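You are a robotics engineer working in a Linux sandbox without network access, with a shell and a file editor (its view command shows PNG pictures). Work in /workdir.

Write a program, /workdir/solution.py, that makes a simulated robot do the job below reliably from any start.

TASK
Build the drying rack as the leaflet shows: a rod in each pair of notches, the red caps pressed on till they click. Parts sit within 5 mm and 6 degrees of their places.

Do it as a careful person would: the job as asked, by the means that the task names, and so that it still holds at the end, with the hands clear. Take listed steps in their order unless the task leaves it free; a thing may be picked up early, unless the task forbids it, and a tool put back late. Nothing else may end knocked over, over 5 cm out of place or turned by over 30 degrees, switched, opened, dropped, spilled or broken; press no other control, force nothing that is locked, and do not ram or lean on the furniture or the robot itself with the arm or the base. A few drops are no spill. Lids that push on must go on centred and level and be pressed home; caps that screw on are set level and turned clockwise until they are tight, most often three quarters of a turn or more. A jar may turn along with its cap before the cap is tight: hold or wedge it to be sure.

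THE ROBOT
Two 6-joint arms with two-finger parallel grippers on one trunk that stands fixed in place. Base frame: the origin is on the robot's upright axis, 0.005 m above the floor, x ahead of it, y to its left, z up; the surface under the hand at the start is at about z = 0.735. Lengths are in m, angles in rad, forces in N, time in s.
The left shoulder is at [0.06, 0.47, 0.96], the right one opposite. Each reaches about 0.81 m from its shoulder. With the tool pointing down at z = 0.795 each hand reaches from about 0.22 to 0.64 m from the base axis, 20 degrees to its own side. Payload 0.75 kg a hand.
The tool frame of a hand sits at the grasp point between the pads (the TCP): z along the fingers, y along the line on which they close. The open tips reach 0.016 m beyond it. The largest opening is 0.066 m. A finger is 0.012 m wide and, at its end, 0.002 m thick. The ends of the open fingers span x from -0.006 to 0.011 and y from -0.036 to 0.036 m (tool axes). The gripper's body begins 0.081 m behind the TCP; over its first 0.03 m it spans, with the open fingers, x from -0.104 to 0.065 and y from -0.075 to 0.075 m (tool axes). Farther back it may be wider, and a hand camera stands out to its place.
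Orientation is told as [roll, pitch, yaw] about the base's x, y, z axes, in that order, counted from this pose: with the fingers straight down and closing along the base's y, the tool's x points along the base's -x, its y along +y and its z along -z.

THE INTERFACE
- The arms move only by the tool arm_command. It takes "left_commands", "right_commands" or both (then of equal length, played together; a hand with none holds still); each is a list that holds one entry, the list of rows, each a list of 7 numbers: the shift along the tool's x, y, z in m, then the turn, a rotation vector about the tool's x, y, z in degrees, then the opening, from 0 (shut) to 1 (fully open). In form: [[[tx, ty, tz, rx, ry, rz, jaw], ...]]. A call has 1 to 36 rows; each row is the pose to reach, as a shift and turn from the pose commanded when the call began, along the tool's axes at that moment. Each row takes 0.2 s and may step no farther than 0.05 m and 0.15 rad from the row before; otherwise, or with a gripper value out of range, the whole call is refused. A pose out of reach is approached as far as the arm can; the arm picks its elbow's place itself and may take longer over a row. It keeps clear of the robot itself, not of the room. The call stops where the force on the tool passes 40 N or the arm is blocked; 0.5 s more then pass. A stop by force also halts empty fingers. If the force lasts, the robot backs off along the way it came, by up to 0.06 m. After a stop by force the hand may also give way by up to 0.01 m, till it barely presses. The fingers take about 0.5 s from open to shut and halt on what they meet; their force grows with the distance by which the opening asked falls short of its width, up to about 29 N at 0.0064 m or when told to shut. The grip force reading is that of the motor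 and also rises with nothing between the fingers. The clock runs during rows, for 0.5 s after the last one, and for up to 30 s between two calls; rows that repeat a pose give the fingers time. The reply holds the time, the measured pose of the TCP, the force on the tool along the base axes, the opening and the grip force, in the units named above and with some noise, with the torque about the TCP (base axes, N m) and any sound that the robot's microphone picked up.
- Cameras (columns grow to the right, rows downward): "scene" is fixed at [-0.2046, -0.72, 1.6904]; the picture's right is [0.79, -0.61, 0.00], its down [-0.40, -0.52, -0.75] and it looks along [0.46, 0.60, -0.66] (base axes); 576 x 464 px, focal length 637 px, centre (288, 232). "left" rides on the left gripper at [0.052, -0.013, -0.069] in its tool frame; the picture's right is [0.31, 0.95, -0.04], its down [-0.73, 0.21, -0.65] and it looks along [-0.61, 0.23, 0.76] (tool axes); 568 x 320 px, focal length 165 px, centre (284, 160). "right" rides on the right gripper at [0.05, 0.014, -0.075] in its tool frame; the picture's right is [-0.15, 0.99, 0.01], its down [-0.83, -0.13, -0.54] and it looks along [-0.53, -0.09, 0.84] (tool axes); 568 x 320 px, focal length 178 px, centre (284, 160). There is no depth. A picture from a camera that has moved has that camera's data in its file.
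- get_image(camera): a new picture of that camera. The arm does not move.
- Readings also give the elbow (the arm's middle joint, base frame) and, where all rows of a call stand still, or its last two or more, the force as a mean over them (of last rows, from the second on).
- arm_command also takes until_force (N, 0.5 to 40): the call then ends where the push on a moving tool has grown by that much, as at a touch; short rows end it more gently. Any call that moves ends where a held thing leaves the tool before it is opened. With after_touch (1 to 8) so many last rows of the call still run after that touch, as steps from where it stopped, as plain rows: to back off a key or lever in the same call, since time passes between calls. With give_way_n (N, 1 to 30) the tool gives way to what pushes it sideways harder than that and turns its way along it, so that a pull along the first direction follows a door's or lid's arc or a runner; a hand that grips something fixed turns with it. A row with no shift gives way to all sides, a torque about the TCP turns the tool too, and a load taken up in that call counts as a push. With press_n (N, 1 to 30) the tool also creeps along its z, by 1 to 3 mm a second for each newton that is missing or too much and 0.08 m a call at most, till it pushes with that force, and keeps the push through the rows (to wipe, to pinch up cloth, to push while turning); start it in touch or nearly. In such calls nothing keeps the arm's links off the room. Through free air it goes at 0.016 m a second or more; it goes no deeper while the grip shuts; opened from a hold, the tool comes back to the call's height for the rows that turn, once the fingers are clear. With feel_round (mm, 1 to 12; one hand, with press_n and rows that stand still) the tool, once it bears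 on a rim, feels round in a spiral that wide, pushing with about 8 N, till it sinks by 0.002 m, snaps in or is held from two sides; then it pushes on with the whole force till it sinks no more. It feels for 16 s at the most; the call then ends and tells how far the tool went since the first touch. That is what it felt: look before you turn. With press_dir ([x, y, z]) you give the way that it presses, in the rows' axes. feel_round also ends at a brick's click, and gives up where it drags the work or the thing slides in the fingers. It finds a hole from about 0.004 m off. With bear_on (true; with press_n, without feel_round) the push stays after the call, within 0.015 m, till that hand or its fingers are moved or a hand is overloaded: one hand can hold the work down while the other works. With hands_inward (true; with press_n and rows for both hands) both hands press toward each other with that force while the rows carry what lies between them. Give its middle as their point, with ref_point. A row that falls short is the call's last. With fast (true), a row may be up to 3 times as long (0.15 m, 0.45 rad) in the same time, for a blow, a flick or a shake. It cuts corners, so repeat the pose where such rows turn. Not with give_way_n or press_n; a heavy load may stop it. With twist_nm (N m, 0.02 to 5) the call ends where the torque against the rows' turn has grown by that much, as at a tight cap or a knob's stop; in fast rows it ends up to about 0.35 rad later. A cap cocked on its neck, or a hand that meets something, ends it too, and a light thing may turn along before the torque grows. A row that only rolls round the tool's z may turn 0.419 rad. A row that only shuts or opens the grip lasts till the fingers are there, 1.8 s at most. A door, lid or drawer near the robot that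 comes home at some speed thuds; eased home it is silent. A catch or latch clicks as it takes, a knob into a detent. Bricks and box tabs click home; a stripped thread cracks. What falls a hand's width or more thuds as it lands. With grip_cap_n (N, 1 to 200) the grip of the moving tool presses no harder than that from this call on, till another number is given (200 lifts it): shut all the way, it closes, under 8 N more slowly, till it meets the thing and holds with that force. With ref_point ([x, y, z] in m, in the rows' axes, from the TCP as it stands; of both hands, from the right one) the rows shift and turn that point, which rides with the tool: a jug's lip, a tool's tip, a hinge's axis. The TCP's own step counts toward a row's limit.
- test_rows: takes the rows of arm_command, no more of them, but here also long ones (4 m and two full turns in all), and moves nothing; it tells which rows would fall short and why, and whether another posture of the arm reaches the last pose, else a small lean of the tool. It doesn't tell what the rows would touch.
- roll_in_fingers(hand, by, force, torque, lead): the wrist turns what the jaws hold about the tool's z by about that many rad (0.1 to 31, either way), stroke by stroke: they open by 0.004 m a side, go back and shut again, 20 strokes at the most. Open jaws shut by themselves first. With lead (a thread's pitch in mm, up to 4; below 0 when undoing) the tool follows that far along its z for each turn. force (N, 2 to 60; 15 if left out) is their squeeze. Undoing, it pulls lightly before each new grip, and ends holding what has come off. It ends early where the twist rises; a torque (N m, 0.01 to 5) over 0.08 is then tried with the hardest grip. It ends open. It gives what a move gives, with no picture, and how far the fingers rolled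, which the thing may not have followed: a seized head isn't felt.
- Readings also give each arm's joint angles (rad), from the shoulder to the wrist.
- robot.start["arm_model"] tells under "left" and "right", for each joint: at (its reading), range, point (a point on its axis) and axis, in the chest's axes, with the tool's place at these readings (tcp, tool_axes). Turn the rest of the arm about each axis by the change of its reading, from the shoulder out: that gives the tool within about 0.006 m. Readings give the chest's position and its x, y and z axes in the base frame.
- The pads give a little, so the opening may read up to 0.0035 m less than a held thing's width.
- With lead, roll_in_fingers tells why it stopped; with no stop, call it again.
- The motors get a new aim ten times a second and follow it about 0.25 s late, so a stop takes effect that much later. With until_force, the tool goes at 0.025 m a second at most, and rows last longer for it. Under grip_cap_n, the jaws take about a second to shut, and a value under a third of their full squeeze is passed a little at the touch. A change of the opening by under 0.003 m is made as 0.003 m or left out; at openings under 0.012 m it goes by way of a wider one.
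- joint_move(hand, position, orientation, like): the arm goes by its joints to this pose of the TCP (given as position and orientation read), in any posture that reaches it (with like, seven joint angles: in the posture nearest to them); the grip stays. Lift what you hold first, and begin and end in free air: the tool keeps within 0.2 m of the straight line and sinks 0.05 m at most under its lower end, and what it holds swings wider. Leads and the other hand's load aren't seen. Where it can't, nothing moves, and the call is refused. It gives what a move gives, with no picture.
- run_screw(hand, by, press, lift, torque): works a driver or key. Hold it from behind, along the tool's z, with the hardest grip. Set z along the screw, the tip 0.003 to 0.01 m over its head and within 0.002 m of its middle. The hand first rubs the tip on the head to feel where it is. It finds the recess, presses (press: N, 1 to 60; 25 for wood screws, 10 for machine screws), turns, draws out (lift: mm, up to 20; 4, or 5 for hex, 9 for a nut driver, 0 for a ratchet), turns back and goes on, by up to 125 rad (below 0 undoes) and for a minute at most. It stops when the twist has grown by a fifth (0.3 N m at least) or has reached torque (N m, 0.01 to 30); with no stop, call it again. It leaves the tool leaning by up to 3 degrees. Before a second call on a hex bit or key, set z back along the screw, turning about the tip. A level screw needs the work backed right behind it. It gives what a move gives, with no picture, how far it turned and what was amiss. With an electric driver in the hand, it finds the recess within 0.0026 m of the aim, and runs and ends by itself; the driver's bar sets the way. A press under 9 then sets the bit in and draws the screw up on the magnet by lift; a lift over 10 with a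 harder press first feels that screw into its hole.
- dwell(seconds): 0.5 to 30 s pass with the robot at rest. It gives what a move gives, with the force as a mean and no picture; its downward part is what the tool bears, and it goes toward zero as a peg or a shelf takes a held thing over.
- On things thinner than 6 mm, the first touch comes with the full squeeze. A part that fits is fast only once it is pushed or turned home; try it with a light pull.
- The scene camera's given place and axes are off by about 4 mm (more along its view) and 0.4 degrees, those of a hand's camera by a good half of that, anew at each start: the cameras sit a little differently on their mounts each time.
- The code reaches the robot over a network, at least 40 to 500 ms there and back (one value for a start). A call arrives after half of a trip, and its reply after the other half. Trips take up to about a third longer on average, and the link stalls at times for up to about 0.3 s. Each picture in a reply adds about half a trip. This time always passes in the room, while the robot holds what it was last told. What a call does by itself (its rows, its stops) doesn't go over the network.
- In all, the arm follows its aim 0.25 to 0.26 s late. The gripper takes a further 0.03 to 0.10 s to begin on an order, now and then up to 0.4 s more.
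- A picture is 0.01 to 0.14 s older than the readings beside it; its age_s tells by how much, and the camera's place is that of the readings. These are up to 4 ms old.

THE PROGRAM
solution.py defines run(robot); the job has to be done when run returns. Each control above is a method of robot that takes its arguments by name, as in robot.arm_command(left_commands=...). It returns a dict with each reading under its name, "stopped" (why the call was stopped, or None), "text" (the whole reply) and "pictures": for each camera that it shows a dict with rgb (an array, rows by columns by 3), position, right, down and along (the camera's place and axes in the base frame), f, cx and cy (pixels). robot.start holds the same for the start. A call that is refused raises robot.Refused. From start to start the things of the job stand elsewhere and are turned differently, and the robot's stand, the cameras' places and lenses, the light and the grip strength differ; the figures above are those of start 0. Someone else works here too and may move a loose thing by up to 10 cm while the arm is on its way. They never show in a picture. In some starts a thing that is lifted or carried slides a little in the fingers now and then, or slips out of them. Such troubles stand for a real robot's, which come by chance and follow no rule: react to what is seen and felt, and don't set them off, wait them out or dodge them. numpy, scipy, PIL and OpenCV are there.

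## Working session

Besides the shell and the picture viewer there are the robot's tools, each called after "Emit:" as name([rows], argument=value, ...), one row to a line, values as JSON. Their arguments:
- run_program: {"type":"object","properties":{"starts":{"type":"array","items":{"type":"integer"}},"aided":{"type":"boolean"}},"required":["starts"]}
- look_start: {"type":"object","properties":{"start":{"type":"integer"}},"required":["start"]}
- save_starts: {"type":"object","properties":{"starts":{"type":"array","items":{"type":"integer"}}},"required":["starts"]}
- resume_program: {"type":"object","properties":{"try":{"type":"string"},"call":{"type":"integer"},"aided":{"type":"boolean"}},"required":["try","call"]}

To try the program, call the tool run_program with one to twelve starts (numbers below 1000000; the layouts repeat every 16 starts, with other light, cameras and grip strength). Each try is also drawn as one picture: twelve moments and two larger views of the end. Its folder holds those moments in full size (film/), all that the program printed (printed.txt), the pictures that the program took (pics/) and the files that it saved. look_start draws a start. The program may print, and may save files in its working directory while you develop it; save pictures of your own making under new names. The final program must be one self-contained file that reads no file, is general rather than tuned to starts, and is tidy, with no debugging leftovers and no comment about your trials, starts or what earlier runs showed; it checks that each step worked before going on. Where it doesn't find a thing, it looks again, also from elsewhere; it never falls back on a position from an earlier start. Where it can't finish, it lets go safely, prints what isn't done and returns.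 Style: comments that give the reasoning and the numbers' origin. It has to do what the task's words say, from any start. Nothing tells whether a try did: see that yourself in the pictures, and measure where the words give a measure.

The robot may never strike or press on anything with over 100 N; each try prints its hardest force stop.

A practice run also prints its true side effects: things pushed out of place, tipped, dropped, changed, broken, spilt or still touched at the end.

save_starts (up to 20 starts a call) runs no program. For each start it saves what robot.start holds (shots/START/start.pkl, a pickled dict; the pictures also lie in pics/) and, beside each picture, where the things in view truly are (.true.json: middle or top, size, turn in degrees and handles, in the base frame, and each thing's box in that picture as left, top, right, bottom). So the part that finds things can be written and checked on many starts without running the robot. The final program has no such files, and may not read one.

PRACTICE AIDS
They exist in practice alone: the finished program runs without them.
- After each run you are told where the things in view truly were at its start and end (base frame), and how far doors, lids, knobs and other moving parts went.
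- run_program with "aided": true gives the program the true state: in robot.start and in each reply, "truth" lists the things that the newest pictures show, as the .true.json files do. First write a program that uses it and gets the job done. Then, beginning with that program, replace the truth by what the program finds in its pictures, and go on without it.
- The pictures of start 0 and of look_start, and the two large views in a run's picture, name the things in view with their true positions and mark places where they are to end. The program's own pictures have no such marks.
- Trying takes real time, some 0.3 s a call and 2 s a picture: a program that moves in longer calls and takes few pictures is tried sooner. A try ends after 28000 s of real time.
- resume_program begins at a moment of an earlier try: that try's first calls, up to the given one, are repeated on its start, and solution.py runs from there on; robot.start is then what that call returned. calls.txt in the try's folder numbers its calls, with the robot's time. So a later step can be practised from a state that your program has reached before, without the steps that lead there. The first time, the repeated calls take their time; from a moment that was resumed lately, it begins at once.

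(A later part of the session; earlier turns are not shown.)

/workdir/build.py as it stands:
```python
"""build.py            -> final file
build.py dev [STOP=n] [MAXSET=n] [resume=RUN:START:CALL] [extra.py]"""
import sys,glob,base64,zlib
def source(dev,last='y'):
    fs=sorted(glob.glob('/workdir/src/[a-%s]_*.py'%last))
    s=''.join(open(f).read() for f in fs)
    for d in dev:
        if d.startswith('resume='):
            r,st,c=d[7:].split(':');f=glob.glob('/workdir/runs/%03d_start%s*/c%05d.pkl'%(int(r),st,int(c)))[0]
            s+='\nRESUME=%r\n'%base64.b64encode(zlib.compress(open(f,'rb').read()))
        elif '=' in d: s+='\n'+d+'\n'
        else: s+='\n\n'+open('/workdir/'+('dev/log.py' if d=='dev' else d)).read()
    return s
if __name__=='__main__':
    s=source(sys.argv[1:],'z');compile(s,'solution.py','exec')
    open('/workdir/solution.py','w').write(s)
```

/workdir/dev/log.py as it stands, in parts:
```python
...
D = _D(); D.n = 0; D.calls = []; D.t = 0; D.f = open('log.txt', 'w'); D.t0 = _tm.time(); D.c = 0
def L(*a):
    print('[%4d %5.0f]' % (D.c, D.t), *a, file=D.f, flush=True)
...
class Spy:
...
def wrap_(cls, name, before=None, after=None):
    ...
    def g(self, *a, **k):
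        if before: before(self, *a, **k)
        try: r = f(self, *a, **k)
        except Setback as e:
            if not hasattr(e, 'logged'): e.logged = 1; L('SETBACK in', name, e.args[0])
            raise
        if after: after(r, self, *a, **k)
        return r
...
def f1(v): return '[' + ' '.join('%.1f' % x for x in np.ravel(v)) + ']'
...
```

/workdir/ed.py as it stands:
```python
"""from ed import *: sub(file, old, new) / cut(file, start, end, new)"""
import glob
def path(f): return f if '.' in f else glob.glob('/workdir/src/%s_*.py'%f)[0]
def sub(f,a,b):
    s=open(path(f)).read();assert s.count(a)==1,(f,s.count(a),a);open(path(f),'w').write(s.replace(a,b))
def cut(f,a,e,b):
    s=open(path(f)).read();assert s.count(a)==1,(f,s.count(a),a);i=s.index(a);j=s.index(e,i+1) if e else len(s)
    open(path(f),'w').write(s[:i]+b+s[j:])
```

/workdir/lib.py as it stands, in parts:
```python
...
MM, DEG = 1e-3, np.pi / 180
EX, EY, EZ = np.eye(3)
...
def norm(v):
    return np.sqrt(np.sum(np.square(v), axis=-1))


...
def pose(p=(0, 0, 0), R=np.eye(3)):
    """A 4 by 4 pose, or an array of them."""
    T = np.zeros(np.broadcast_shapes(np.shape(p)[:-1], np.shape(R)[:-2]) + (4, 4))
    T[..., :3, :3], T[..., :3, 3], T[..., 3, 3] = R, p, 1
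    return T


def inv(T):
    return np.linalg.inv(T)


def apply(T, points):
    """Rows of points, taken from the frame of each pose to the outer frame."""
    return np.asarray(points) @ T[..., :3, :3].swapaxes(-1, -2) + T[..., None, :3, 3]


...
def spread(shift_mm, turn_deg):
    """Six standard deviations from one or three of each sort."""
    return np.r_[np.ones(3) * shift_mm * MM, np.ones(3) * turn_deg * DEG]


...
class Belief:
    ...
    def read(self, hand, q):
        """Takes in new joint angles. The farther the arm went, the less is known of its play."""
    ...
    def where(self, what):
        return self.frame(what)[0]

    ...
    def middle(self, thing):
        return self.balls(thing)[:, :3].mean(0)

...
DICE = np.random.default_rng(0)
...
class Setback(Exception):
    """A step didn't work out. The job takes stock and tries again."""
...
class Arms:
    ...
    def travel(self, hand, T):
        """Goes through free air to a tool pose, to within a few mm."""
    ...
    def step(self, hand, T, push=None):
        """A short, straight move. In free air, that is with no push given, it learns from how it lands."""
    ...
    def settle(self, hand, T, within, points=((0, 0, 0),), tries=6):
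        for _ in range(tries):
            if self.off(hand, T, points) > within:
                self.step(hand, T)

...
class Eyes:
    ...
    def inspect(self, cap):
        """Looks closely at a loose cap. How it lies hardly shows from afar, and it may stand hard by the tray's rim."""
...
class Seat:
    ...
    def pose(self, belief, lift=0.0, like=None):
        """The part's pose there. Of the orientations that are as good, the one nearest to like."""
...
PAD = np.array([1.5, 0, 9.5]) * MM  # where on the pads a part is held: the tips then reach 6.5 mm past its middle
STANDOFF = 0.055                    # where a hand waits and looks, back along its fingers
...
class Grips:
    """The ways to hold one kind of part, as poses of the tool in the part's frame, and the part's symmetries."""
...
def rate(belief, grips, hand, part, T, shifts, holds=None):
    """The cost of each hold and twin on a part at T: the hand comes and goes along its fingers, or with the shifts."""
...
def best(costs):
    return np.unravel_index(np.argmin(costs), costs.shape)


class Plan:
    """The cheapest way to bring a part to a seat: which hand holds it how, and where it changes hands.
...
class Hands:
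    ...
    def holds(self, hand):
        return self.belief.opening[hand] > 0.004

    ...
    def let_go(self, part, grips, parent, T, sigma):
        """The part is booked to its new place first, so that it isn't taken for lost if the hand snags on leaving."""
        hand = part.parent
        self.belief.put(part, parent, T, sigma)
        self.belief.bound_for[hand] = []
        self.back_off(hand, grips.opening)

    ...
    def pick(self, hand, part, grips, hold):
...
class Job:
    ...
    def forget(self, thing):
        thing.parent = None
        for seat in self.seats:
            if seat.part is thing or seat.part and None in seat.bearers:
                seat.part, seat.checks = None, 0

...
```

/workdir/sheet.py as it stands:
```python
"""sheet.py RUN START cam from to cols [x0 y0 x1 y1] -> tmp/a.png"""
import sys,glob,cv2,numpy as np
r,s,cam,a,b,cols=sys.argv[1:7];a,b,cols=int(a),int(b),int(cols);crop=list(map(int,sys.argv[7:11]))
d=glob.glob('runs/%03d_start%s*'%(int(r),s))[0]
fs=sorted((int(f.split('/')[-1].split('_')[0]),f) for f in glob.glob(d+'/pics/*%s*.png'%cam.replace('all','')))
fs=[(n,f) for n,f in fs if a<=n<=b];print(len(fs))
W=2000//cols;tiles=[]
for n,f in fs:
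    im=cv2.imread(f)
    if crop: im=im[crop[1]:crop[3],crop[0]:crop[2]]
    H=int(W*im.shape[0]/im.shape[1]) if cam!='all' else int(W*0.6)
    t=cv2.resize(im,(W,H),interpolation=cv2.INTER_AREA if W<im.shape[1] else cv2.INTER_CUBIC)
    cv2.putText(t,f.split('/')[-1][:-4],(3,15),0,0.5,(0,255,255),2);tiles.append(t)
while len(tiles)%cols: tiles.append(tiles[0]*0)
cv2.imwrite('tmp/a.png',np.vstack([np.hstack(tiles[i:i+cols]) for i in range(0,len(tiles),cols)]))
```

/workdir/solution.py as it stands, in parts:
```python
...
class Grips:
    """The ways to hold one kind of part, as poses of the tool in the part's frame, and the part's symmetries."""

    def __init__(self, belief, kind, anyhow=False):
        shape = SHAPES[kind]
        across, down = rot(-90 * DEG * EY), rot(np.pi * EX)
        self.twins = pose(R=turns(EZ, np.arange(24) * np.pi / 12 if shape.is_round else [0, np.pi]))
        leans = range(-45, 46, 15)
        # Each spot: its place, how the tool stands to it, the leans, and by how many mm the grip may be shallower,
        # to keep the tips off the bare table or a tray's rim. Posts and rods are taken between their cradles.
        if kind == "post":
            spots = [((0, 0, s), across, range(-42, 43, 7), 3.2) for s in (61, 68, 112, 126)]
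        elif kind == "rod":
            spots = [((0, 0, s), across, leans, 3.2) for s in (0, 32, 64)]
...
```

```bash
cd /workdir && grep -h "SEAT.* cap" runs/038_start214/log.txt | cut -c1-100; cat > dev/stray.py <<'EOF'
_bring = Job.bring; D.strays = 0
wrap_(Hands, 'fetch_out', lambda s, part, hand, g, hold: L(' FETCH', hand, 'axis', f1(s.belief.where(part)[:3, 2]), 'closing.axis %.2f' % hold[2, 1]))
def bring(j, part, seat):
    if part.kind != 'cap' or D.strays >= 6 or part.parent != 'table' or norm(j.belief.middle(part) - j.belief.middle(j.belief.base)) < 0.24:
        return _bring(j, part, seat)
    D.strays += 1; b = j.belief; g = Grips(b, 'cap', True); hand = 'right'; B = b.where(b.base)
    j.eyes.inspect(part)
    up = pose(b.middle(part) - 0.01 * EZ)
    c = rate(b, g, hand, part, up, [0.03 * EZ]); i, k = best(c + 2 * DICE.random(c.shape))
    j.hands.pick(hand, part, g, inv(b.where(part)) @ up @ g.twins[k] @ g.holds[i])
    s = -np.sign(B[1, 0])
    for _ in range(30):
        P = apply(B, [((0.145 * b.scale + 0.015) * s, DICE.uniform(-.07, .07), 0)])[0]; P[2] = b.table + 0.014
        c = rate(b, g, hand, part, pose(P - 0.01 * EZ), [])
        if c.min() < np.inf: break
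    i, k = best(c); T = pose(P - 0.01 * EZ) @ g.twins[k] @ g.holds[i]
    j.arms.travel(hand, T @ pose(-STANDOFF * EZ)); j.arms.settle(hand, T @ pose(-0.02 * EZ), MM, [PAD], 3); j.arms.step(hand, T, 0)
    j.hands.let_go(part, g, 'table', b.where(part), spread(4, 3)); j.forget(part); seat.setbacks = 0
    L('STRAY', D.strays, f1(P * 100))
    raise Setback('TEST stray')
Job.bring = bring
EOF
```

```text
[ 749  1006] SEAT 13 cap [61.2 4.9 93.4] base [506.5 -44.1 744.7] -104.8 scale 0.9380
[ 835  1114] SEAT 15 cap [55.2 -17.8 93.3] base [506.5 -44.5 744.8] -104.7 scale 0.9379
[ 888  1186] SEAT 12 cap [46.3 8.9 93.4] base [506.4 -44.5 744.9] -104.9 scale 0.9379
[ 936  1258] SEAT 14 cap [40.3 -13.8 93.4] base [506.5 -44.2 744.8] -104.9 scale 0.9381
```

```bash
cd /workdir && python build.py dev STOP=16 resume=38:214:936 dev/stray.py; sed -n 936,942p runs/038_start214/calls.txt; grep -n "resume" -r NOTES* 2>/dev/null | head; ls -d runs/034* runs/035*; head -3 runs/035_start202/log.txt | cut -c1-150; head -2 runs/035_start202/calls.txt; grep -n -B2 -A3 "^\[ 936" runs/038_start214/log.txt | cut -c1-120
```

```text
936 1258.0 s arm_command
937 1266.9 s arm_command
938 1269.7 s arm_command
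939 1270.7 s arm_command
940 1270.7 s get_image
941 1276.0 s arm_command
942 1276.1 s get_image
runs/035_start146
runs/035_start202
[   1     0] TRUTH [0.526, 0.051, 0.753] -66.0 0 [0.731, 0.776]
[   2     0] TRUTH [0.526, 0.051, 0.753] -66.0 0 [0.731, 0.776]
[   3     0] TRUTH [0.526, 0.051, 0.753] -66.0 0 [0.731, 0.776]
1 0.3 s get_image
2 0.6 s get_image
1066-[ 934  1255]     step l z226.2 off [-0.2 0.2 -0.2 0.0 0.0 0.0] push 0.0 F [-0.4 -1.0 3.5] o8.5
1067-[ 935  1257]     step l z258.3 off [0.8 0.4 2.9 0.1 -0.3 0.1] push 0.0 F [-2.7 3.1 -1.4] o8.5
1068:[ 936  1258] SEAT 14 cap [40.3 -13.8 93.4] base [506.5 -44.2 744.8] -104.9 scale 0.9381
1069-[ 937  1267]    travel l stand_aside [53.7 59.1 98.5] q [0.3 0.5 1.1 -0.1 1.6 -0.0] off 2.8
1070-[ 938  1270]    travel r vantage [55.5 -50.4 82.6] q [0.0 0.8 1.1 -0.3 1.5 0.2] off 1.6
1071-[ 940  1271]   see v279 right  cap7 0.94/171(1.8,0.5)ls: cannot access 'runs/034*': No such file or directory
```

Emit:
resume_program(try="038_start214", call=936)

```text
start 214: the program ran to its end; ended at 1457 s after 112 calls; force stops 0; side effects: none; picture: runs/039_start214/film.png
truly, at the start (base frame, m): drying rack base middle [0.505, -0.047, 0.769], turned -105.0 degrees; wooden rack post middle [0.568, -0.392, 0.766], turned 166.0 degrees; wooden rack post middle [0.533, -0.383, 0.766], turned 166.0 degrees; wooden rack post middle [0.498, -0.374, 0.766], turned 166.0 degrees; wooden rack post middle [0.464, -0.365, 0.766], turned 166.0 degrees; teal notched rail middle [0.426, -0.352, 0.762], turned 166.0 degrees; teal notched rail middle [0.356, -0.333, 0.762], turned 166.0 degrees; wooden drying rod middle [0.576, 0.363, 0.765], turned 82.0 degrees; wooden drying rod middle [0.572, 0.333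, 0.765], turned -98.0 degrees; wooden drying rod middle [0.567, 0.303, 0.765], turned -98.0 degrees; wooden drying rod middle [0.563, 0.273, 0.765], turned -98.0 degrees; yellow notched rail middle [0.314, -0.323, 0.762], turned 169.0 degrees; yellow notched rail middle [0.388, -0.343, 0.762], turned 166.0 degrees; wooden drying rod middle [0.558, 0.244, 0.765], turned -98.0 degrees; wooden drying rod middle [0.554, 0.214, 0.765], turned -98.0 degrees; wooden drying rod middle [0.55, 0.184, 0.765], turned -98.0 degrees
truly, at the end (base frame, m): drying rack base middle [0.505, -0.047, 0.769], turned -105.0 degrees; wooden rack post middle [0.401, -0.141, 0.855], turned 98.0 degrees; wooden rack post middle [0.461, 0.086, 0.855], turned 62.0 degrees; wooden rack post middle [0.61, 0.047, 0.855], turned 51.0 degrees; teal notched rail middle [0.476, -0.16, 0.858], turned 75.0 degrees; teal notched rail middle [0.536, 0.067, 0.858], turned 75.0 degrees; wooden drying rod middle [0.489, -0.042, 0.867], turned -15.0 degrees; wooden drying rod middle [0.555, -0.062, 0.867], turned 165.0 degrees; wooden drying rod middle [0.523, -0.051, 0.867], turned 165.0 degrees; wooden drying rod middle [0.457, -0.035, 0.867], turned 165.0 degrees; yellow notched rail middle [0.535, 0.067, 0.933], turned 75.0 degrees; yellow notched rail middle [0.476, -0.16, 0.933], turned -105.0 degrees; wooden drying rod middle [0.558, 0.244, 0.765], turned -99.0 degrees; wooden drying rod middle [0.554, 0.214, 0.765], turned -99.0 degrees; wooden drying rod middle [0.549, 0.184, 0.765], turned -99.0 degrees; wooden drying rod middle [0.545, 0.154, 0.765], turned -99.0 degrees
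Setback: TEST stray
Setback: a cap had to be searched for
Not done: 4 of the 8 rods.
done 16
calls 1048 t 1456.6 wall 1692 cpu 36 pics 306 MB 310
```

```bash
cd /workdir && grep -v "step\|measured" runs/039_start214/log.txt | cut -c1-150 | head -60; python sheet.py 39 214 all 0 9999 6; ls runs/039_start214/pics | sed 's/_.*//' | sort -n | uniq | tr '\n' ' '
```

```text
[ 939     0] SEAT 14 cap [40.3 -13.8 93.4] base [506.5 -44.2 744.8] -104.9 scale 0.9381
[ 940  1263]    travel l stand_aside [53.7 59.1 98.5] q [0.3 0.5 1.1 -0.1 1.6 -0.0] off 2.9
[ 941  1265]    travel r vantage [51.4 -53.9 84.0] q [-0.0 0.7 1.3 -0.3 1.4 0.9] off 3.5
[ 943  1266]   see v279 right  cap7 0.92/192(2.0,0.8)
[ 943  1266]   INSPECTED cap7 z [-0.0 0.0 1.0] rims [12.0]
[ 943  1266]  TAKE right cap7 at[ 0  0 13] z[-0.4  0.5 -0.8] x[ 0.5 -0.5 -0.6] toolz [-0.2 -0.6 -0.8]
[ 944  1271]    travel r take [52.4 -47.2 81.4] q [0.2 0.8 1.3 -0.6 1.4 2.4] off 3.5
[ 945  1271]   see v280 right  cap7 0.94/128(0.9,0.5)
[ 950  1275]   see v281 right  cap7 0.90/151(0.4,0.3)
[ 953  1278]   took o19.7 grip 30.8
[ 957  1292]    travel r bring [50.9 -24.8 81.0] q [0.2 0.6 1.8 1.2 0.7 -2.0] off 0.6
[ 963  1299]  FORGET cap7
[ 963  1299] STRAY 1 [52.0 -20.4 75.9]
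[ 963  1299] SETBACK in fill TEST stray
[ 963  1299] STOCK
[ 964  1302]    travel r stand_aside [40.9 -55.7 102.1] q [-0.2 -0.0 1.7 -0.0 1.4 -2.0] off 1.5
[ 965  1302]   see v282 scene  base0 0.78/867(0.2,0.2)
[ 965  1302]   see v282 scene  teal1 0.51/268(0.7,1.3) teal2 0.52/169(3.5,2.6) yell3 0.64/491(0.3,0.3) yell4 0.75/516(0.6,0.7) cap5 0.69/91(0.6,0.2) c
[ 965  1302]   find v282 cap  left [0.9 1.0 1.1] 0.9s
[ 966  1307]    travel r vantage [74.9 -64.9 90.5] q [-0.3 0.9 0.8 0.2 0.7 -2.3] off 1.9
[ 968  1308]   see v283 right 
[ 968  1308]   find v283 cap  left [] 0.0s
[ 969  1310]    travel r stand_aside [54.4 -59.1 98.5] q [-0.2 0.5 1.1 -0.0 1.5 -2.3] off 2.4
[ 970  1316]    travel l vantage [36.8 8.7 84.8] q [-1.0 0.6 1.4 0.4 1.2 0.9] off 1.3
[ 971  1316]   see v284 left  base0 0.83/753(1.6,0.3) teal1 0.80/382(1.4,1.3) rod9 0.74/499(1.4,0.3) rod13 0.91/315(1.6,0.1) rod14 1.00/104(2.1,0.2) r
[ 971  1316]   find v284 cap  left [] 0.2s
[ 973  1326]    travel l vantage [57.5 16.7 84.3] q [-0.3 0.7 1.5 -1.5 0.7 -0.4] off 0.6
[ 974  1326]   see v285 left  base0 0.76/1014(1.5,0.1) teal1 0.85/138(1.7,0.4) rod9 0.87/388(1.2,0.2) rod10 0.81/265(1.2,0.2) rod11 0.80/281(1.1,0.2) 
[ 974  1326]   find v285 cap  left [] 0.1s
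[ 974  1326]  SEEK 3 missing ['cap']
[ 974  1326] SEAT 14 cap [40.2 -13.7 93.4] base [506.1 -44.0 744.8] -104.7 scale 0.9381
[ 975  1329]    travel l stand_aside [53.6 59.1 98.5] q [0.3 0.5 1.1 -0.1 1.6 -0.4] off 4.9
[ 976  1329]   find v286 cap  left [0.9 1.1 1.1] 1.0s
[ 977  1333]    travel r vantage [72.3 -67.8 83.2] q [-0.2 1.0 0.9 -0.4 0.7 -2.4] off 2.1
[ 978  1333]   see v287 right 
[ 978  1333]   find v287 cap  left [] 0.0s
[ 979  1335]    travel r vantage [77.0 -63.5 85.3] q [-0.1 1.0 0.9 -1.0 0.4 -2.3] off 2.8
[ 980  1335]   see v288 right 
[ 980  1335]   find v288 cap  left [] 0.0s
[ 981  1339]    travel r stand_aside [54.4 -59.1 98.5] q [-0.2 0.5 1.1 -0.0 1.5 -2.3] off 3.0
[ 982  1342]    travel l vantage [33.2 15.7 84.4] q [-0.4 0.5 2.0 -1.2 1.1 0.2] off 2.0
[ 983  1342]   see v289 left  rod13 0.52/37(1.5,0.3) post19 0.94/58(0.8,0.2)
[ 983  1342]   find v289 cap  left [] 0.2s
[ 984  1346]    travel l vantage [50.2 16.9 82.0] q [-0.3 0.7 1.7 -1.3 0.8 -1.2] off 0.8
[ 985  1346]   see v290 left  base0 0.84/736(1.1,0.2) teal1 0.75/226(1.1,0.7) rod9 0.81/549(1.4,0.2) rod10 0.78/487(1.5,0.2) rod11 0.68/417(1.5,0.2) r
[ 985  1346]   find v290 cap  left [1.2 1.1 1.1] 1.0s
[ 987  1359]    travel l vantage [38.8 -0.6 83.9] q [-1.1 0.8 1.2 0.5 1.0 1.6] off 2.1
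[ 988  1359]   see v291 left  base0 0.77/929(1.4,0.2) teal2 0.83/200(1.2,1.3) rod9 0.81/278(1.3,0.2) rod10 0.80/251(1.2,0.2) rod11 0.35/33(1.3,0.2) ro
[ 988  1359]   find v291 cap  left [1.8] 0.3s
[ 989  1365]    travel l stand_aside [53.6 59.1 98.5] q [0.3 0.5 1.1 -0.1 1.6 1.6] off 3.2
[ 991  1372]    travel r vantage [51.5 -25.9 83.7] q [0.2 0.5 1.9 1.3 0.6 0.4] off 0.3
[ 992  1372]   see v292 right  base0 0.83/727(0.5,0.1) teal2 0.08/324(0.6,0.1) rod15 0.76/235(1.1,0.3) post18 0.80/181(0.4,0.2)
[ 992  1372]   find v292 cap cap7[52.1 -20.0 75.4] z[-0.0 -0.0 1.0] left [] 0.1s
[ 992  1372]  SEEK 16 missing []
[ 992  1372] SETBACK in fill a cap had to be searched for
[ 992  1372] STOCK
[ 993  1375]    travel r stand_aside [40.9 -55.7 102.1] q [-0.2 -0.0 1.7 -0.0 1.4 0.4] off 1.1
[ 994  1375]   see v293 scene  base0 0.78/874(0.1,0.1)
[ 994  1375]   see v293 scene  teal1 0.51/260(0.2,0.1) teal2 0.50/150(0.3,0.3) yell3 0.63/493(0.1,0.1) yell4 0.76/518(0.3,0.4) cap5 0.70/90(0.2,0.1) c
[ 994  1375]  SEEK 3 missing []
31
993 994 995 999 1001 1006 1021 1024 1027 1030 1032 1034 1036 1039 1041 1044 1048 1050 1052 1055 1058 1065 1066 1068 1072 1073 1080 1081 1088 1091 1104 
```

View /workdir/tmp/a.png

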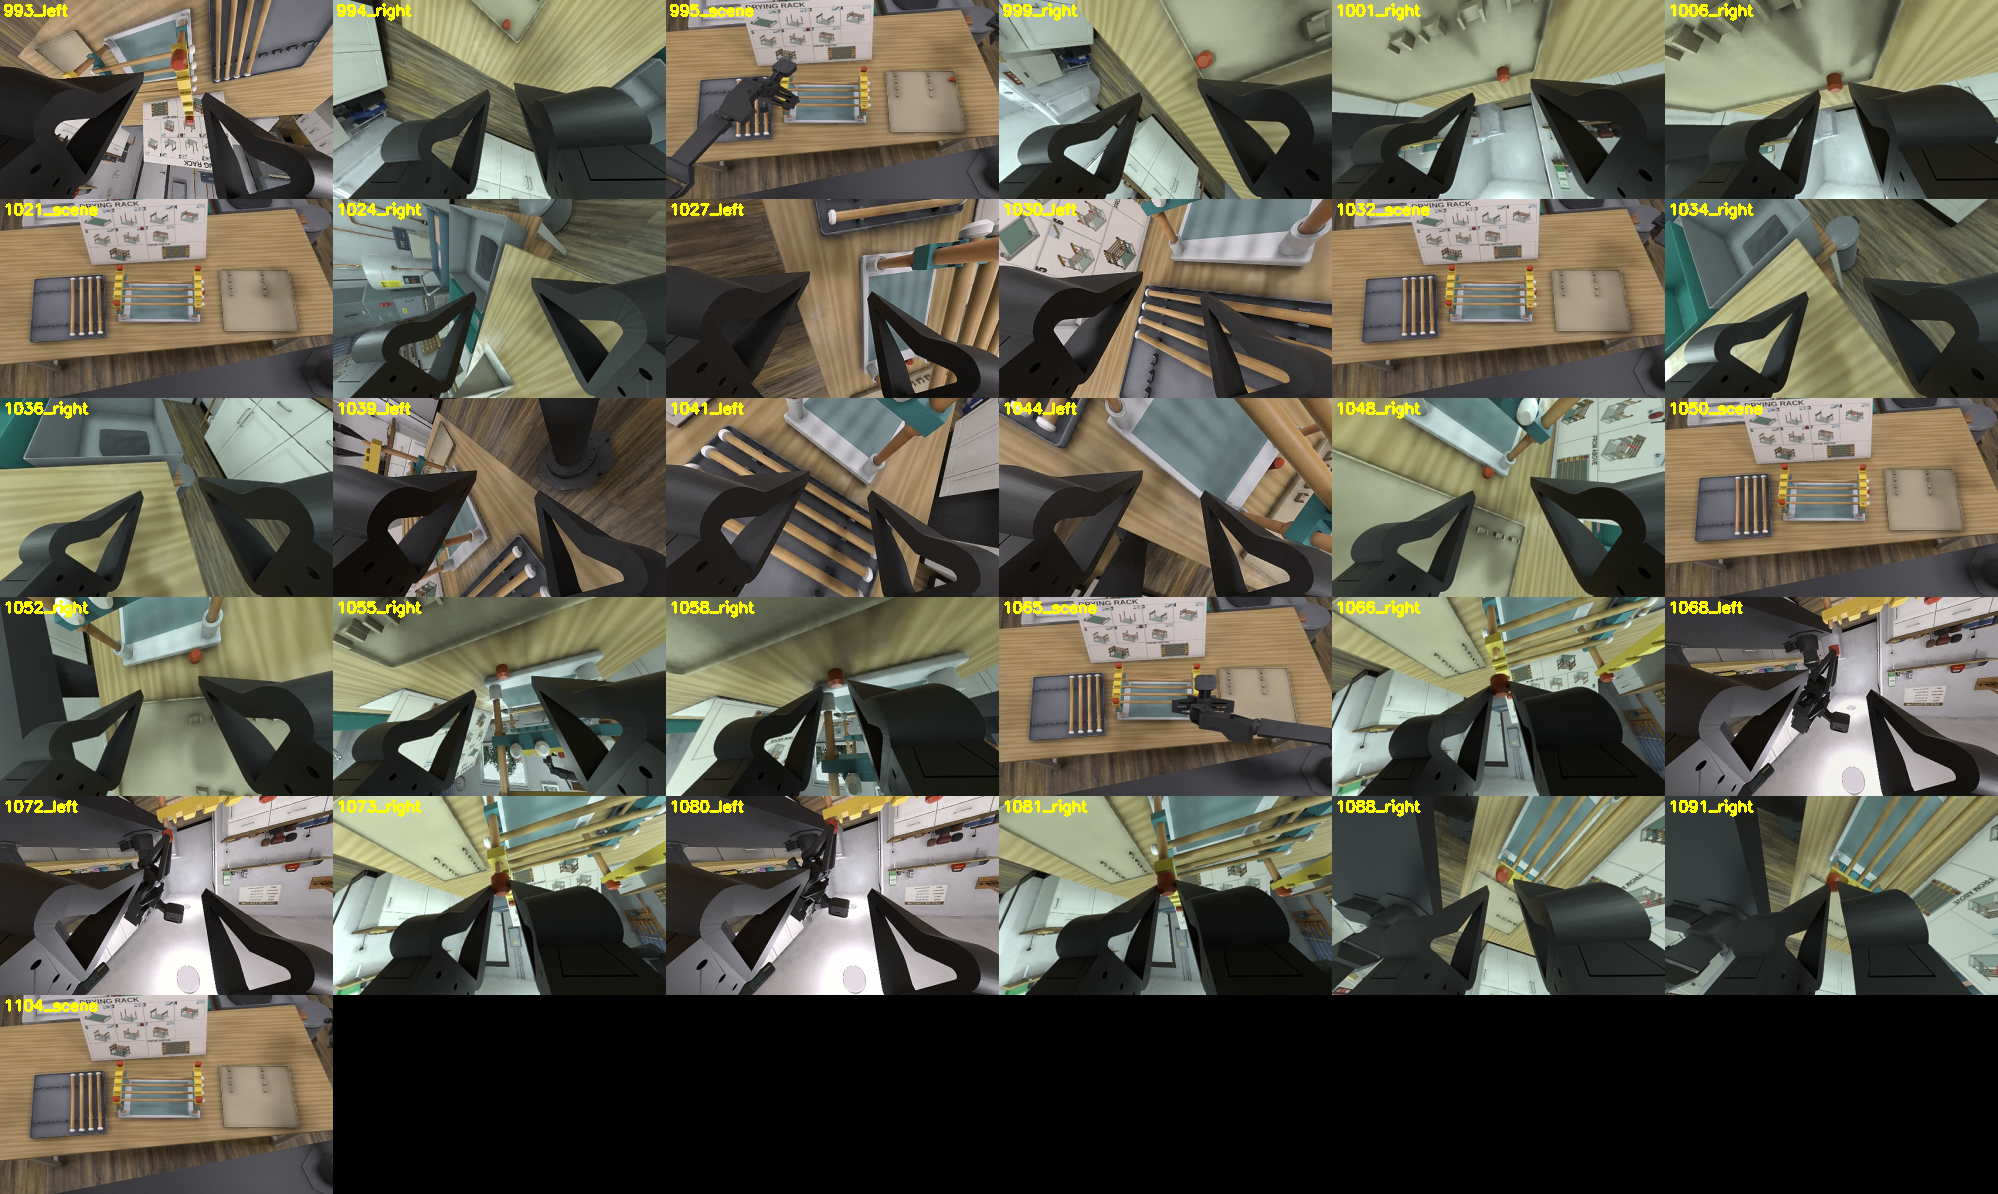

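```bash
cd /workdir && python - <<'EOF'
s=open('dev/stray.py').read()
s=s.replace("i, k = best(c + 2 * DICE.random(c.shape))","i, k = best(c + 4 * DICE.random(c.shape) - (D.strays == 1) * 30 * abs(g.holds[:, 0, 2:3])); first = np.sign(g.holds[i][2, 0])\n    L('TEST pick closing.axis %.2f' % (inv(b.where(part)) @ up @ g.twins[k] @ g.holds[i])[2, 1])")
s=s.replace("        if c.min() < np.inf: break","        if D.strays == 1: c[np.sign(g.holds[:, 2, 0]) == first] = np.inf\n        if c.min() < np.inf: break")
s=s.replace("    i, k = best(c); T","    assert c.min() < np.inf\n    i, k = best(c); T")
s+='''
_picking = Plan.picking
def picking(p):
    if p.part.kind == 'cap' and p.part.parent == 'table' and norm(p.belief.middle(p.part) - p.belief.middle(p.belief.base)) < 0.2: return np.inf, None, None
    return _picking(p)
Plan.picking = picking
'''
s=s.replace("- (D.strays == 1) * 30 * abs(g.holds[:, 0, 2:3])","- (D.strays == 1) * 60 * g.holds[:, 2, 0:1]")
open('dev/stray.py','w').write(s)
EOF
python build.py dev STOP=16 resume=38:214:936 dev/stray.py
```

```text
(no output)
```

Emit:
resume_program(try="038_start214", call=936)

```text
start 214: the program ran to its end; ended at 2261 s after 568 calls; force stops 0; side effects: none; picture: runs/040_start214/film.png
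truly, at the start (base frame, m): drying rack base middle [0.505, -0.047, 0.769], turned -105.0 degrees; wooden rack post middle [0.568, -0.392, 0.766], turned 166.0 degrees; wooden rack post middle [0.533, -0.383, 0.766], turned 166.0 degrees; wooden rack post middle [0.498, -0.374, 0.766], turned 166.0 degrees; wooden rack post middle [0.464, -0.365, 0.766], turned 166.0 degrees; teal notched rail middle [0.426, -0.352, 0.762], turned 166.0 degrees; teal notched rail middle [0.356, -0.333, 0.762], turned 166.0 degrees; wooden drying rod middle [0.576, 0.363, 0.765], turned 82.0 degrees; wooden drying rod middle [0.572, 0.333, 0.765], turned -98.0 degrees; wooden drying rod middle [0.567, 0.303, 0.765], turned -98.0 degrees; wooden drying rod middle [0.563, 0.273, 0.765], turned -98.0 degrees; yellow notched rail middle [0.314, -0.323, 0.762], turned 169.0 degrees; yellow notched rail middle [0.388, -0.343, 0.762], turned 166.0 degrees; wooden drying rod middle [0.558, 0.244, 0.765], turned -98.0 degrees; wooden drying rod middle [0.554, 0.214, 0.765], turned -98.0 degrees; wooden drying rod middle [0.55, 0.184, 0.765], turned -98.0 degrees
truly, at the end (base frame, m): drying rack base middle [0.505, -0.047, 0.769], turned -105.0 degrees; wooden rack post middle [0.401, -0.14, 0.855], turned 98.0 degrees; wooden rack post middle [0.461, 0.086, 0.855], turned 62.0 degrees; wooden rack post middle [0.55, -0.18, 0.855], turned 87.0 degrees; wooden rack post middle [0.609, 0.047, 0.855], turned 51.0 degrees; teal notched rail middle [0.476, -0.16, 0.858], turned 75.0 degrees; teal notched rail middle [0.536, 0.067, 0.858], turned 75.0 degrees; wooden drying rod middle [0.489, -0.042, 0.867], turned -15.0 degrees; wooden drying rod middle [0.555, -0.061, 0.867], turned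 165.0 degrees; wooden drying rod middle [0.523, -0.051, 0.867], turned 165.0 degrees; wooden drying rod middle [0.457, -0.035, 0.867], turned 165.0 degrees; yellow notched rail middle [0.535, 0.067, 0.933], turned 75.0 degrees; yellow notched rail middle [0.476, -0.16, 0.933], turned -105.0 degrees; wooden drying rod middle [0.558, 0.244, 0.765], turned -99.0 degrees; wooden drying rod middle [0.554, 0.214, 0.765], turned -99.0 degrees; wooden drying rod middle [0.549, 0.184, 0.765], turned -99.0 degrees
Setback: TEST stray
Setback: a cap had to be searched for
Setback: the cap first had to be fetched out of a tight spot
Setback: TEST stray
Setback: the cap first had to be fetched out of a tight spot
Setback: TEST stray
Setback: a cap had to be searched for
Setback: a cap had to be searched for
Setback: the cap isn't where it was seen
Setback: the cap first had to be fetched out of a tight spot
Setback: TEST stray
Setback: the cap first had to be fetched out of a tight spot
Setback: TEST stray
Setback: the cap first had to be fetched out of a tight spot
Setback: TEST stray
Setback: the cap first had to be fetched out of a tight spot
Not done: 4 of the 8 rods.
done 16
calls 1504 t 2260.7 wall 1289 cpu 225 pics 408 MB 303
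```

```bash
cd /workdir; grep -E "FETCH|TEST pick|took|STRAY|INSPECTED|SEEK|SETBACK in (insp|take)|click" runs/040_start214/log.txt | cut -c1-110 | grep -v "missing \[\]"; grep "find v" runs/040_start214/log.txt | awk '$2>1100 || $1>"[1100"' | cut -c1-100 | sed -n 1,70p | awk '{printf "%s | ", $0} END{print ""}' | sed 's/  */ /g' | cut -c1-4500
```

```text
[ 943  1266]   INSPECTED cap7 z [-0.0 0.0 1.0] rims [12.0]
[ 943  1266] TEST pick closing.axis 0.01
[ 955  1281]   took o19.7 grip 30.7
[ 964  1298] STRAY 1 [52.0 -20.4 75.9]
[ 975  1321]  SEEK 3 missing ['cap']
[ 997  1390]   INSPECTED cap7 z [-0.3 -1.0 -0.0] rims [12.0]
[ 997  1390]  FETCH right axis [-0.3 -1.0 -0.0] closing.axis 0.00
[1008  1403]   took o19.2 grip 30.9
[1033  1446]   INSPECTED cap7 z [0.0 -0.0 -1.0] rims [15.0]
[1033  1446] TEST pick closing.axis 0.00
[1042  1460]   took o19.4 grip 31.2
[1051  1480] STRAY 2 [40.7 -17.4 75.9]
[1058  1507]   INSPECTED cap7 z [-0.0 -0.0 1.0] rims [13.0 29.0]
[1058  1507]  FETCH right axis [-0.0 -0.0 1.0] closing.axis 0.00
[1071  1525]   took o18.9 grip 31.5
[1096  1558]   INSPECTED cap7 z [-0.0 -0.0 -1.0] rims [14.0]
[1096  1558] TEST pick closing.axis 0.00
[1106  1571]   took o19.5 grip 31.2
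[1117  1586] STRAY 3 [49.3 -19.6 75.9]
[1127  1612]  SEEK 3 missing ['cap']
[1165  1708]  SEEK 16 missing ['cap']
[1173  1729]  SEEK 3 missing ['cap']
[1199  1790]   INSPECTED cap7 z [0.0 0.0 -1.0] rims [14.0]
[1199  1790]  FETCH right axis [0.0 0.0 -1.0] closing.axis -0.01
[1205  1802] SETBACK in take the cap isn't where it was seen
[1216  1830]   INSPECTED cap7 z [0.1 0.1 -1.0] rims [14.0]
[1216  1830]  FETCH right axis [0.1 0.1 -1.0] closing.axis 0.04
[1225  1841]   took o19.5 grip 30.9
[1253  1882]   INSPECTED cap7 z [-0.0 0.0 -1.0] rims [12.0]
[1253  1882] TEST pick closing.axis -0.00
[1265  1899]   took o19.5 grip 31.5
[1275  1920] STRAY 4 [53.1 -20.7 75.9]
[1283  1945]   INSPECTED cap7 z [-0.0 0.0 1.0] rims [14.0 30.0]
[1283  1945]  FETCH right axis [-0.0 0.0 1.0] closing.axis -0.01
[1292  1954]   took o19.5 grip 30.6
[1320  1995]   INSPECTED cap7 z [0.0 -0.0 -1.0] rims [12.0]
[1320  1995] TEST pick closing.axis 0.00
[1330  2008]   took o19.4 grip 30.8
[1341  2030] STRAY 5 [49.0 -19.6 75.9]
[1351  2054]   INSPECTED cap7 z [-0.0 -0.0 -1.0] rims [12.0]
[1351  2054]  FETCH right axis [-0.0 -0.0 -1.0] closing.axis -0.00
[1360  2064]   took o19.4 grip 31.0
[1387  2100]   INSPECTED cap7 z [0.0 -0.0 -1.0] rims [14.0]
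[1387  2100] TEST pick closing.axis -0.00
[1399  2114]   took o19.4 grip 30.5
[1408  2130] STRAY 6 [43.7 -18.2 75.8]
[1416  2153]   INSPECTED cap7 z [-0.0 -0.0 1.0] rims [28.0]
[1416  2153]  FETCH right axis [-0.0 -0.0 1.0] closing.axis -0.01
[1427  2164]   took o19.2 grip 31.1
[1453  2199]   INSPECTED cap7 z [0.0 0.0 1.0] rims [13.0]
[1463  2211]   took o19.5 grip 31.2
[1026 1434] find v297 cap left [1.7 0.9 1.0] 1.3s | [1029 1439] find v298 cap cap7[49.9 -50.3 75.9] z[-0.0 -0.0 -1.0] left [] 0.7s | [1053 1484] find v303 cap left [1.8 1.5 1.2] 2.4s | [1056 1493] find v304 cap cap7[40.5 -17.6 75.7] z[-0.0 -0.0 1.0] left [] 0.1s | [1089 1546] find v308 cap left [1.6 1.0 0.9] 1.7s | [1092 1552] find v309 cap cap7[50.0 -50.1 75.9] z[-0.0 -0.0 1.0] left [] 0.2s | [1119 1589] find v314 cap left [0.9 0.9 1.1] 2.0s | [1122 1596] find v315 cap left [] 0.0s | [1125 1604] find v316 cap left [1.1 1.0 1.0] 1.0s | [1127 1612] find v317 cap left [] 0.0s | [1129 1614] find v318 cap left [1.0 1.1 1.1] 1.6s | [1131 1619] find v319 cap left [] 0.0s | [1133 1624] find v320 cap left [1.1 1.2 1.0] 1.1s | [1135 1630] find v321 cap left [] 0.0s | [1137 1634] find v322 cap left [1.0 0.9 0.8] 0.7s | [1140 1642] find v323 cap left [1.2 1.1 1.0] 0.9s | [1142 1649] find v324 cap left [0.8 0.9 0.8] 1.0s | [1145 1662] find v325 cap left [1.3 1.1 1.3] 1.6s | [1147 1669] find v326 cap left [1.4 1.3 1.1] 0.9s | [1149 1673] find v327 cap left [1.2 1.2 1.1] 0.8s | [1151 1677] find v328 cap left [] 0.0s | [1153 1681] find v329 cap left [] 0.0s | [1155 1683] find v330 cap left [] 0.0s | [1158 1689] find v331 cap left [1.2 1.4 1.2] 0.9s | [1160 1693] find v332 cap left [1.2 0.9 0.8] 0.8s | [1163 1704] find v333 cap left [0.7] 0.6s | [1165 1708] find v334 cap left [] 0.2s | [1167 1715] find v335 cap left [0.9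 1.0 1.1] 1.4s | [1169 1720] find v336 cap left [] 0.0s | [1171 1724] find v337 cap left [1.2 1.2 1.2] 0.7s | [1173 1729] find v338 cap left [] 0.0s | [1175 1732] find v339 cap left [0.9 1.1 1.1] 1.4s | [1177 1737] find v340 cap left [] 0.0s | [1179 1741] find v341 cap left [1.2 0.9 0.9] 0.9s | [1181 1746] find v342 cap left [] 0.0s | [1183 1750] find v343 cap left [1.1 1.1 1.0] 0.9s | [1186 1759] find v344 cap left [0.9 0.9 1.1] 2.6s | [1189 1769] find v345 cap left [1.5] 0.1s | [1191 1771] find v346 cap left [] 0.0s | [1193 1774] find v347 cap cap7[49.0 -19.9 76.1] z[0.0 0.0 -1.0] left [] 0.5s | [1246 1870] find v359 cap left [1.6 1.1 0.9] 1.2s | [1249 1875] find v360 cap cap7[50.0 -50.9 75.5] z[0.0 0.0 -1.0] left [] 0.5s | [1277 1923] find v365 cap left [1.1 1.2 1.2] 1.8s | [1280 1930] find v366 cap cap7[53.0 -20.7 75.9] z[-0.0 0.0 1.0] left [] 0.1s | [1313 1984] find v370 cap left [1.6 0.9 1.1] 1.4s | [1316 1989] find v371 cap cap7[50.2 -50.9 76.1] z[0.0 -0.0 1.0] left [] 0.1s | [1343 2033] find v376 cap left [1.2 1.0 1.0] 1.4s | [1347 2043] find v377 cap left [2.0 1.5 1.4] 0.8s | [1349 2046] find v378 cap cap7[49.1 -19.5 75.3] z[-0.0 -0.0 -1.0] left [] 0.5s | [1380 2091] find v382 cap left [1.7 1.1 1.1] 0.8s | [1383 2095] find v383 cap cap7[50.1 -50.7 75.8] z[0.0 0.0 -1.0] left [] 0.4s | [1410 2133] find v388 cap left [1.6 0.9 1.1] 0.8s | [1413 2140] find v389 cap cap7[42.7 -20.5 75.4] z[-0.0 -0.0 1.0] left [] 0.1s | [1446 2185] find v393 cap left [1.6 1.0 1.1] 0.9s | [1449 2189] find v394 cap cap7[50.2 -50.6 75.7] z[0.0 -0.0 1.0] left [] 0.1s | 
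```

```bash
cd /workdir && cat > dev/stray.py <<'EOF'
_bring = Job.bring; D.aims = [1.0, 0.78, 0.6]; D.rounds = 0
wrap_(Hands, 'fetch_out', lambda s, part, hand, g, hold: L(' FETCH', hand, 'axis', f1(s.belief.where(part)[:3, 2]), 'closing.axis %.2f' % hold[2, 1]))
def bring(j, part, seat):
    if part.kind != 'cap' or not D.aims or D.rounds > 8 or part.parent != 'table' or norm(j.belief.middle(part) - j.belief.middle(j.belief.base)) < 0.2:
        return _bring(j, part, seat)
    D.rounds += 1; b = j.belief; g = Grips(b, 'cap', True); hand = 'right'; B = b.where(b.base)
    j.eyes.inspect(part)
    up = pose(b.middle(part) - 0.01 * EZ); axis = b.where(part)[:3, 2]; tumble = abs(axis[2]) > 0.7
    c = rate(b, g, hand, part, up, [0.03 * EZ])
    if tumble: c = c - 60 * g.holds[:, 2, 0:1]
    else: c = c + 40 * abs(abs((g.twins @ g.holds[:, None])[..., :3, 1] @ axis) - D.aims.pop(0))
    i, k = best(c); first = np.sign(g.holds[i][2, 0]); hold = inv(b.where(part)) @ up @ g.twins[k] @ g.holds[i]
    if not tumble:
        c = c + 30 * abs(g.holds[:, 2, 0:1] - 0.64); i, k = best(c); first = np.sign(g.holds[i][2, 0]); hold = inv(b.where(part)) @ up @ g.twins[k] @ g.holds[i]
    L('TEST pick closing.axis %.2f' % hold[2, 1], 'tumble', tumble)
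    j.hands.pick(hand, part, g, hold)
    s = -np.sign(B[1, 0])
    for n in range(60):
        P = apply(B, [((0.145 * b.scale + 0.014 + 0.0003 * n) * s, DICE.uniform(-.07, .07), 0)])[0]; P[2] = b.table + 0.013
        if tumble: P = np.array([0.37, -0.37, b.table + 0.018])
        c = rate(b, g, hand, part, pose(P - 0.01 * EZ), [])
        c[(np.sign(g.holds[:, 2, 0]) == first) == tumble] = np.inf
        c = c + 30 * abs(abs(g.holds[:, 2, 0:1]) - 0.66)
        if c.min() < np.inf: break
    assert c.min() < np.inf
    i, k = best(c); T = pose(P - 0.01 * EZ) @ g.twins[k] @ g.holds[i]
    j.arms.travel(hand, T @ pose(-STANDOFF * EZ)); j.arms.settle(hand, T @ pose(-0.02 * EZ), MM, [PAD], 3); j.arms.step(hand, T, 0)
    j.hands.let_go(part, g, 'table', b.where(part), spread(4, 3)); j.forget(part); seat.setbacks = 0
    L('STRAY', f1(P * 100))
    raise Setback('TEST stray')
Job.bring = bring
EOF
python build.py dev STOP=16 resume=38:214:936 dev/stray.py
```

```text
(no output)
```

Emit:
resume_program(try="038_start214", call=936)

```text
start 214: the program ran to its end; ended at 1580 s after 202 calls; force stops 0; side effects: none; picture: runs/041_start214/film.png
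truly, at the start (base frame, m): drying rack base middle [0.505, -0.047, 0.769], turned -105.0 degrees; wooden rack post middle [0.568, -0.392, 0.766], turned 166.0 degrees; wooden rack post middle [0.533, -0.383, 0.766], turned 166.0 degrees; wooden rack post middle [0.498, -0.374, 0.766], turned 166.0 degrees; wooden rack post middle [0.464, -0.365, 0.766], turned 166.0 degrees; teal notched rail middle [0.426, -0.352, 0.762], turned 166.0 degrees; teal notched rail middle [0.356, -0.333, 0.762], turned 166.0 degrees; wooden drying rod middle [0.576, 0.363, 0.765], turned 82.0 degrees; wooden drying rod middle [0.572, 0.333, 0.765], turned -98.0 degrees; wooden drying rod middle [0.567, 0.303, 0.765], turned -98.0 degrees; wooden drying rod middle [0.563, 0.273, 0.765], turned -98.0 degrees; yellow notched rail middle [0.314, -0.323, 0.762], turned 169.0 degrees; yellow notched rail middle [0.388, -0.343, 0.762], turned 166.0 degrees; wooden drying rod middle [0.558, 0.244, 0.765], turned -98.0 degrees; wooden drying rod middle [0.554, 0.214, 0.765], turned -98.0 degrees; wooden drying rod middle [0.55, 0.184, 0.765], turned -98.0 degrees
truly, at the end (base frame, m): drying rack base middle [0.505, -0.047, 0.769], turned -105.0 degrees; wooden rack post middle [0.401, -0.14, 0.855], turned 98.0 degrees; wooden rack post middle [0.461, 0.086, 0.855], turned 62.0 degrees; wooden rack post middle [0.55, -0.18, 0.855], turned 87.0 degrees; wooden rack post middle [0.609, 0.047, 0.855], turned 51.0 degrees; teal notched rail middle [0.476, -0.16, 0.858], turned 75.0 degrees; teal notched rail middle [0.536, 0.067, 0.858], turned 75.0 degrees; wooden drying rod middle [0.489, -0.042, 0.867], turned -15.0 degrees; wooden drying rod middle [0.555, -0.061, 0.867], turned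 165.0 degrees; wooden drying rod middle [0.523, -0.051, 0.867], turned 165.0 degrees; wooden drying rod middle [0.457, -0.035, 0.867], turned 165.0 degrees; yellow notched rail middle [0.535, 0.067, 0.933], turned 75.0 degrees; yellow notched rail middle [0.476, -0.159, 0.933], turned -105.0 degrees; wooden drying rod middle [0.558, 0.244, 0.765], turned -99.0 degrees; wooden drying rod middle [0.554, 0.214, 0.765], turned -99.0 degrees; wooden drying rod middle [0.549, 0.184, 0.765], turned -99.0 degrees
Setback: TEST stray
Setback: TEST stray
Setback: a cap had to be searched for
Setback: the cap first had to be fetched out of a tight spot
Setback: TEST stray
Not done: 4 of the 8 rods.
done 16
calls 1138 t 1579.9 wall 438 cpu 68 pics 322 MB 290
```

```bash
cd /workdir && grep -E "FETCH|TEST pick|took|STRAY|INSPECTED|TAKE|SETBACK in (insp|take)|click" runs/041_start214/log.txt | cut -c1-130; python build.py && awk 'length>120' solution.py | wc -l; cp solution.py tmp/final_042.py; diff tmp/final_037.py solution.py; sed -n 1,30p solution.py; python -m pyflakes solution.py 2>/dev/null | head
```

```text
[ 943  1266]   INSPECTED cap7 z [-0.0 0.0 1.0] rims [13.0]
[ 943  1266] TEST pick closing.axis 0.02 tumble True
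[ 943  1266]  TAKE right cap7 at[ 0  0 14] z[-0.5  0.5 -0.7] x[-0.5  0.5  0.7] toolz [-0.2 -0.7 -0.7]
[ 954  1280]   took o19.7 grip 30.3
[ 964  1297] STRAY [37.0 -37.0 76.3]
[ 971  1309]   INSPECTED cap7 z [0.2 -1.0 0.0] rims []
[ 971  1309] TEST pick closing.axis -1.00 tumble False
[ 971  1309]  TAKE right cap7 at[5 0 9] z[-0.8  0.6 -0. ] x[0.6 0.8 0. ] toolz [-0.6 -0.2 -0.8]
[ 981  1322]   took o17.9 grip 31.2
[ 990  1339] STRAY [52.2 -20.4 75.8]
[1011  1387]   INSPECTED cap7 z [-1.0 0.3 -0.0] rims [12.0]
[1011  1387]  FETCH right axis [-1.0 0.3 -0.0] closing.axis 1.00
[1011  1387]  TAKE right cap7 at[2 0 8] z[-0.8  0.6  0. ] x[-0.6 -0.8 -0. ] toolz [0.2 0.6 -0.8]
[1020  1399]   took o18.2 grip 31.6
[1045  1435]   INSPECTED cap7 z [0.3 -1.0 0.0] rims []
[1045  1435] TEST pick closing.axis 0.72 tumble False
[1045  1435]  TAKE right cap7 at[5 0 8] z[-0.8 -0.5 -0.4] x[ 0.6 -0.6 -0.5] toolz [0.3 0.6 -0.8]
[1059  1455]   took o23.5 grip 31.2
[1070  1469] STRAY [53.5 -20.7 75.8]
[1077  1489]   INSPECTED cap7 z [0.5 -0.9 -0.0] rims [14.0 23.0]
[1077  1489]  TAKE right cap7 at[ 0  0 14] z[-0.7  0.  -0.7] x[-0.7 -0.   0.7] toolz [-0.4 0.6 -0.7]
[1088  1504]   took o19.2 grip 31.1
0
1603c1603
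<     def __init__(self, belief, kind):
---
>     def __init__(self, belief, kind, anyhow=False):
1614a1615,1616
>         elif anyhow:  # between the table and the rods' ends there's room for the gripper at about 40 degrees only
>             spots = [((0, 0, 10 + lean / 15), down, [lean], 3) for lean in (0, 15, 25, *range(32, 49, 2))]
1630c1632,1633
<         self.width = shape.width * belief.scale
---
>         # Caught anyhow, a cap is 27 mm wide over its corners, or up to 7 mm less if it turns between the pads.
>         self.width, self.slack = np.array((0.027, 0.007) if anyhow else (shape.width, 0)) * belief.scale
1778a1782,1794
>     def fetching(self):
>         """Hand, grips and hold for a cap that allows no proper grip, as when it has rolled up to the base.
> 
>         It is about as long as it is wide, so the jaws can catch it from any side that is free.
>         """
>         belief, grips = self.belief, Grips(self.belief, "cap", anyhow=True)
>         upright = pose(belief.middle(self.part) - CAP_HEIGHT / 2 * MM * EZ)
>         costs = np.array([rate(belief, grips, hand, self.part, upright, []) for hand in HANDS]) + grips.effort[:, None]
>         if costs.min() == np.inf:
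>             raise Setback("no hand gets at the cap", self.part)
>         side, i, j = best(costs)
>         return HANDS[side], grips, inv(belief.where(self.part)) @ upright @ grips.twins[j] @ grips.holds[i]
> 
1907c1923,1924
<             if not -0.5 * MM < grips.width - belief.opening[hand] < np.clip(len(part.snags), 2.4, 4) * MM:
---
>             give = np.clip(len(part.snags), 2.4, 4) * MM
>             if not -0.5 * MM < grips.width - belief.opening[hand] < give + grips.slack:
1929a1947,1957
>     def fetch_out(self, part, hand, grips, hold):
>         """Draws a part out of a tight spot along the fingers. It isn't to be laid down there again."""
>         belief = self.belief
>         back = -(belief.where(part) @ hold)[:3, 2]
>         if part.origin is None:
>             part.origin = shifted(belief.berth(part), 0.15 * back)
>         self.eyes.stand_aside(OTHER[hand])
>         self.take(hand, part, grips, hold)
>         self.arms.step(hand, shifted(belief.where(hand), STANDOFF * back))
>         self.check_hold(hand, part)
> 
2153a2182,2185
>                 if cost == np.inf and part.kind == "cap":
>                     self.hands.fetch_out(part, *plan.fetching())
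>                     self.start_afresh(part)
>                     raise Setback("the cap first had to be fetched out of a tight spot")
"""Builds the drying rack: posts, teal rails, lower rods, yellow rails, red caps, upper rods.

The arms' readings are off by far more than the fits allow, so all aiming is done by sight. Edge models of the
parts are laid onto the pictures of all three cameras, and one filter keeps the parts' poses together with the
errors of arms and cameras. A part is lined up over its seat until the pictures agree, lowered by feel, and looked
at again after the hand has let go. Whatever goes wrong is a Setback: the robot takes stock and tries anew.
"""
import contextlib
import itertools
from collections import namedtuple

import cv2
import numpy as np
from scipy.spatial import ConvexHull, cKDTree
from scipy.spatial.transform import Rotation

MM, DEG = 1e-3, np.pi / 180
EX, EY, EZ = np.eye(3)
HANDS = ("left", "right")
OTHER = {"left": "right", "right": "left"}


# ---------------------------------------------------------------- geometry

def norm(v):
    return np.sqrt(np.sum(np.square(v), axis=-1))


def unit(v):
    return np.asarray(v) / np.maximum(norm(v), 1e-12)[..., None]
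```

```bash
cd /workdir && cat > e1.py <<'EOF'
from ed import *
sub('i','''    """The ways to hold one kind of part, as poses of the tool in the part's frame, and the part's symmetries."""
''','''    """The ways to hold one kind of part, as poses of the tool in the part's frame, and the part's symmetries.

    With anyhow, they are ways to catch a cap no matter how it lies.
    """
''')
EOF
python e1.py; python build.py && awk 'length>120' solution.py | wc -l; cp solution.py tmp/final_042.py; grep -n -i -E "(#|\"\"\").*(\bstarts?\b|\bruns?\b|trial|earlier|practice|debug|truth)" solution.py | cut -c1-170; grep -n -E "open\(|print\(|pickle|imwrite" solution.py | cut -c1-140; rm -f runs/039_start214/v*.pkl runs/04[01]_start214/v*.pkl; df -h /workdir | tail -1
```

```text
0
99:# Link lengths as in robot.start["arm_model"]. The joints are counted right-handed about z, y, y, z, y, z.
235:# All parts share one scale, which is estimated anew in each run.
560:        """Starts afresh with a thing: it is at T, give or take sigma, and goes with the parent."""
892:    """Points on the rims that run past a cap: up to two straight edges at their height. A tray's floor is plain."""
1179:        """Runs through legs of commanded postures, easing in and out of each, within the rows' limits."""
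1509:            belief.shift(-belief.P @ start)  # the last round's result was a place to start from, and no evidence
2299:                print("Setback:", error.args[0])
2313:                print("Setback:", error.args[0])
2316:            print("Not done: %d of the %d %ss." % (undone.count(kind), KIT[kind], kind))
2318:            print("The rack is built, and all caps have clicked.")
/dev/vda        252G   22G   60G  27% /
```

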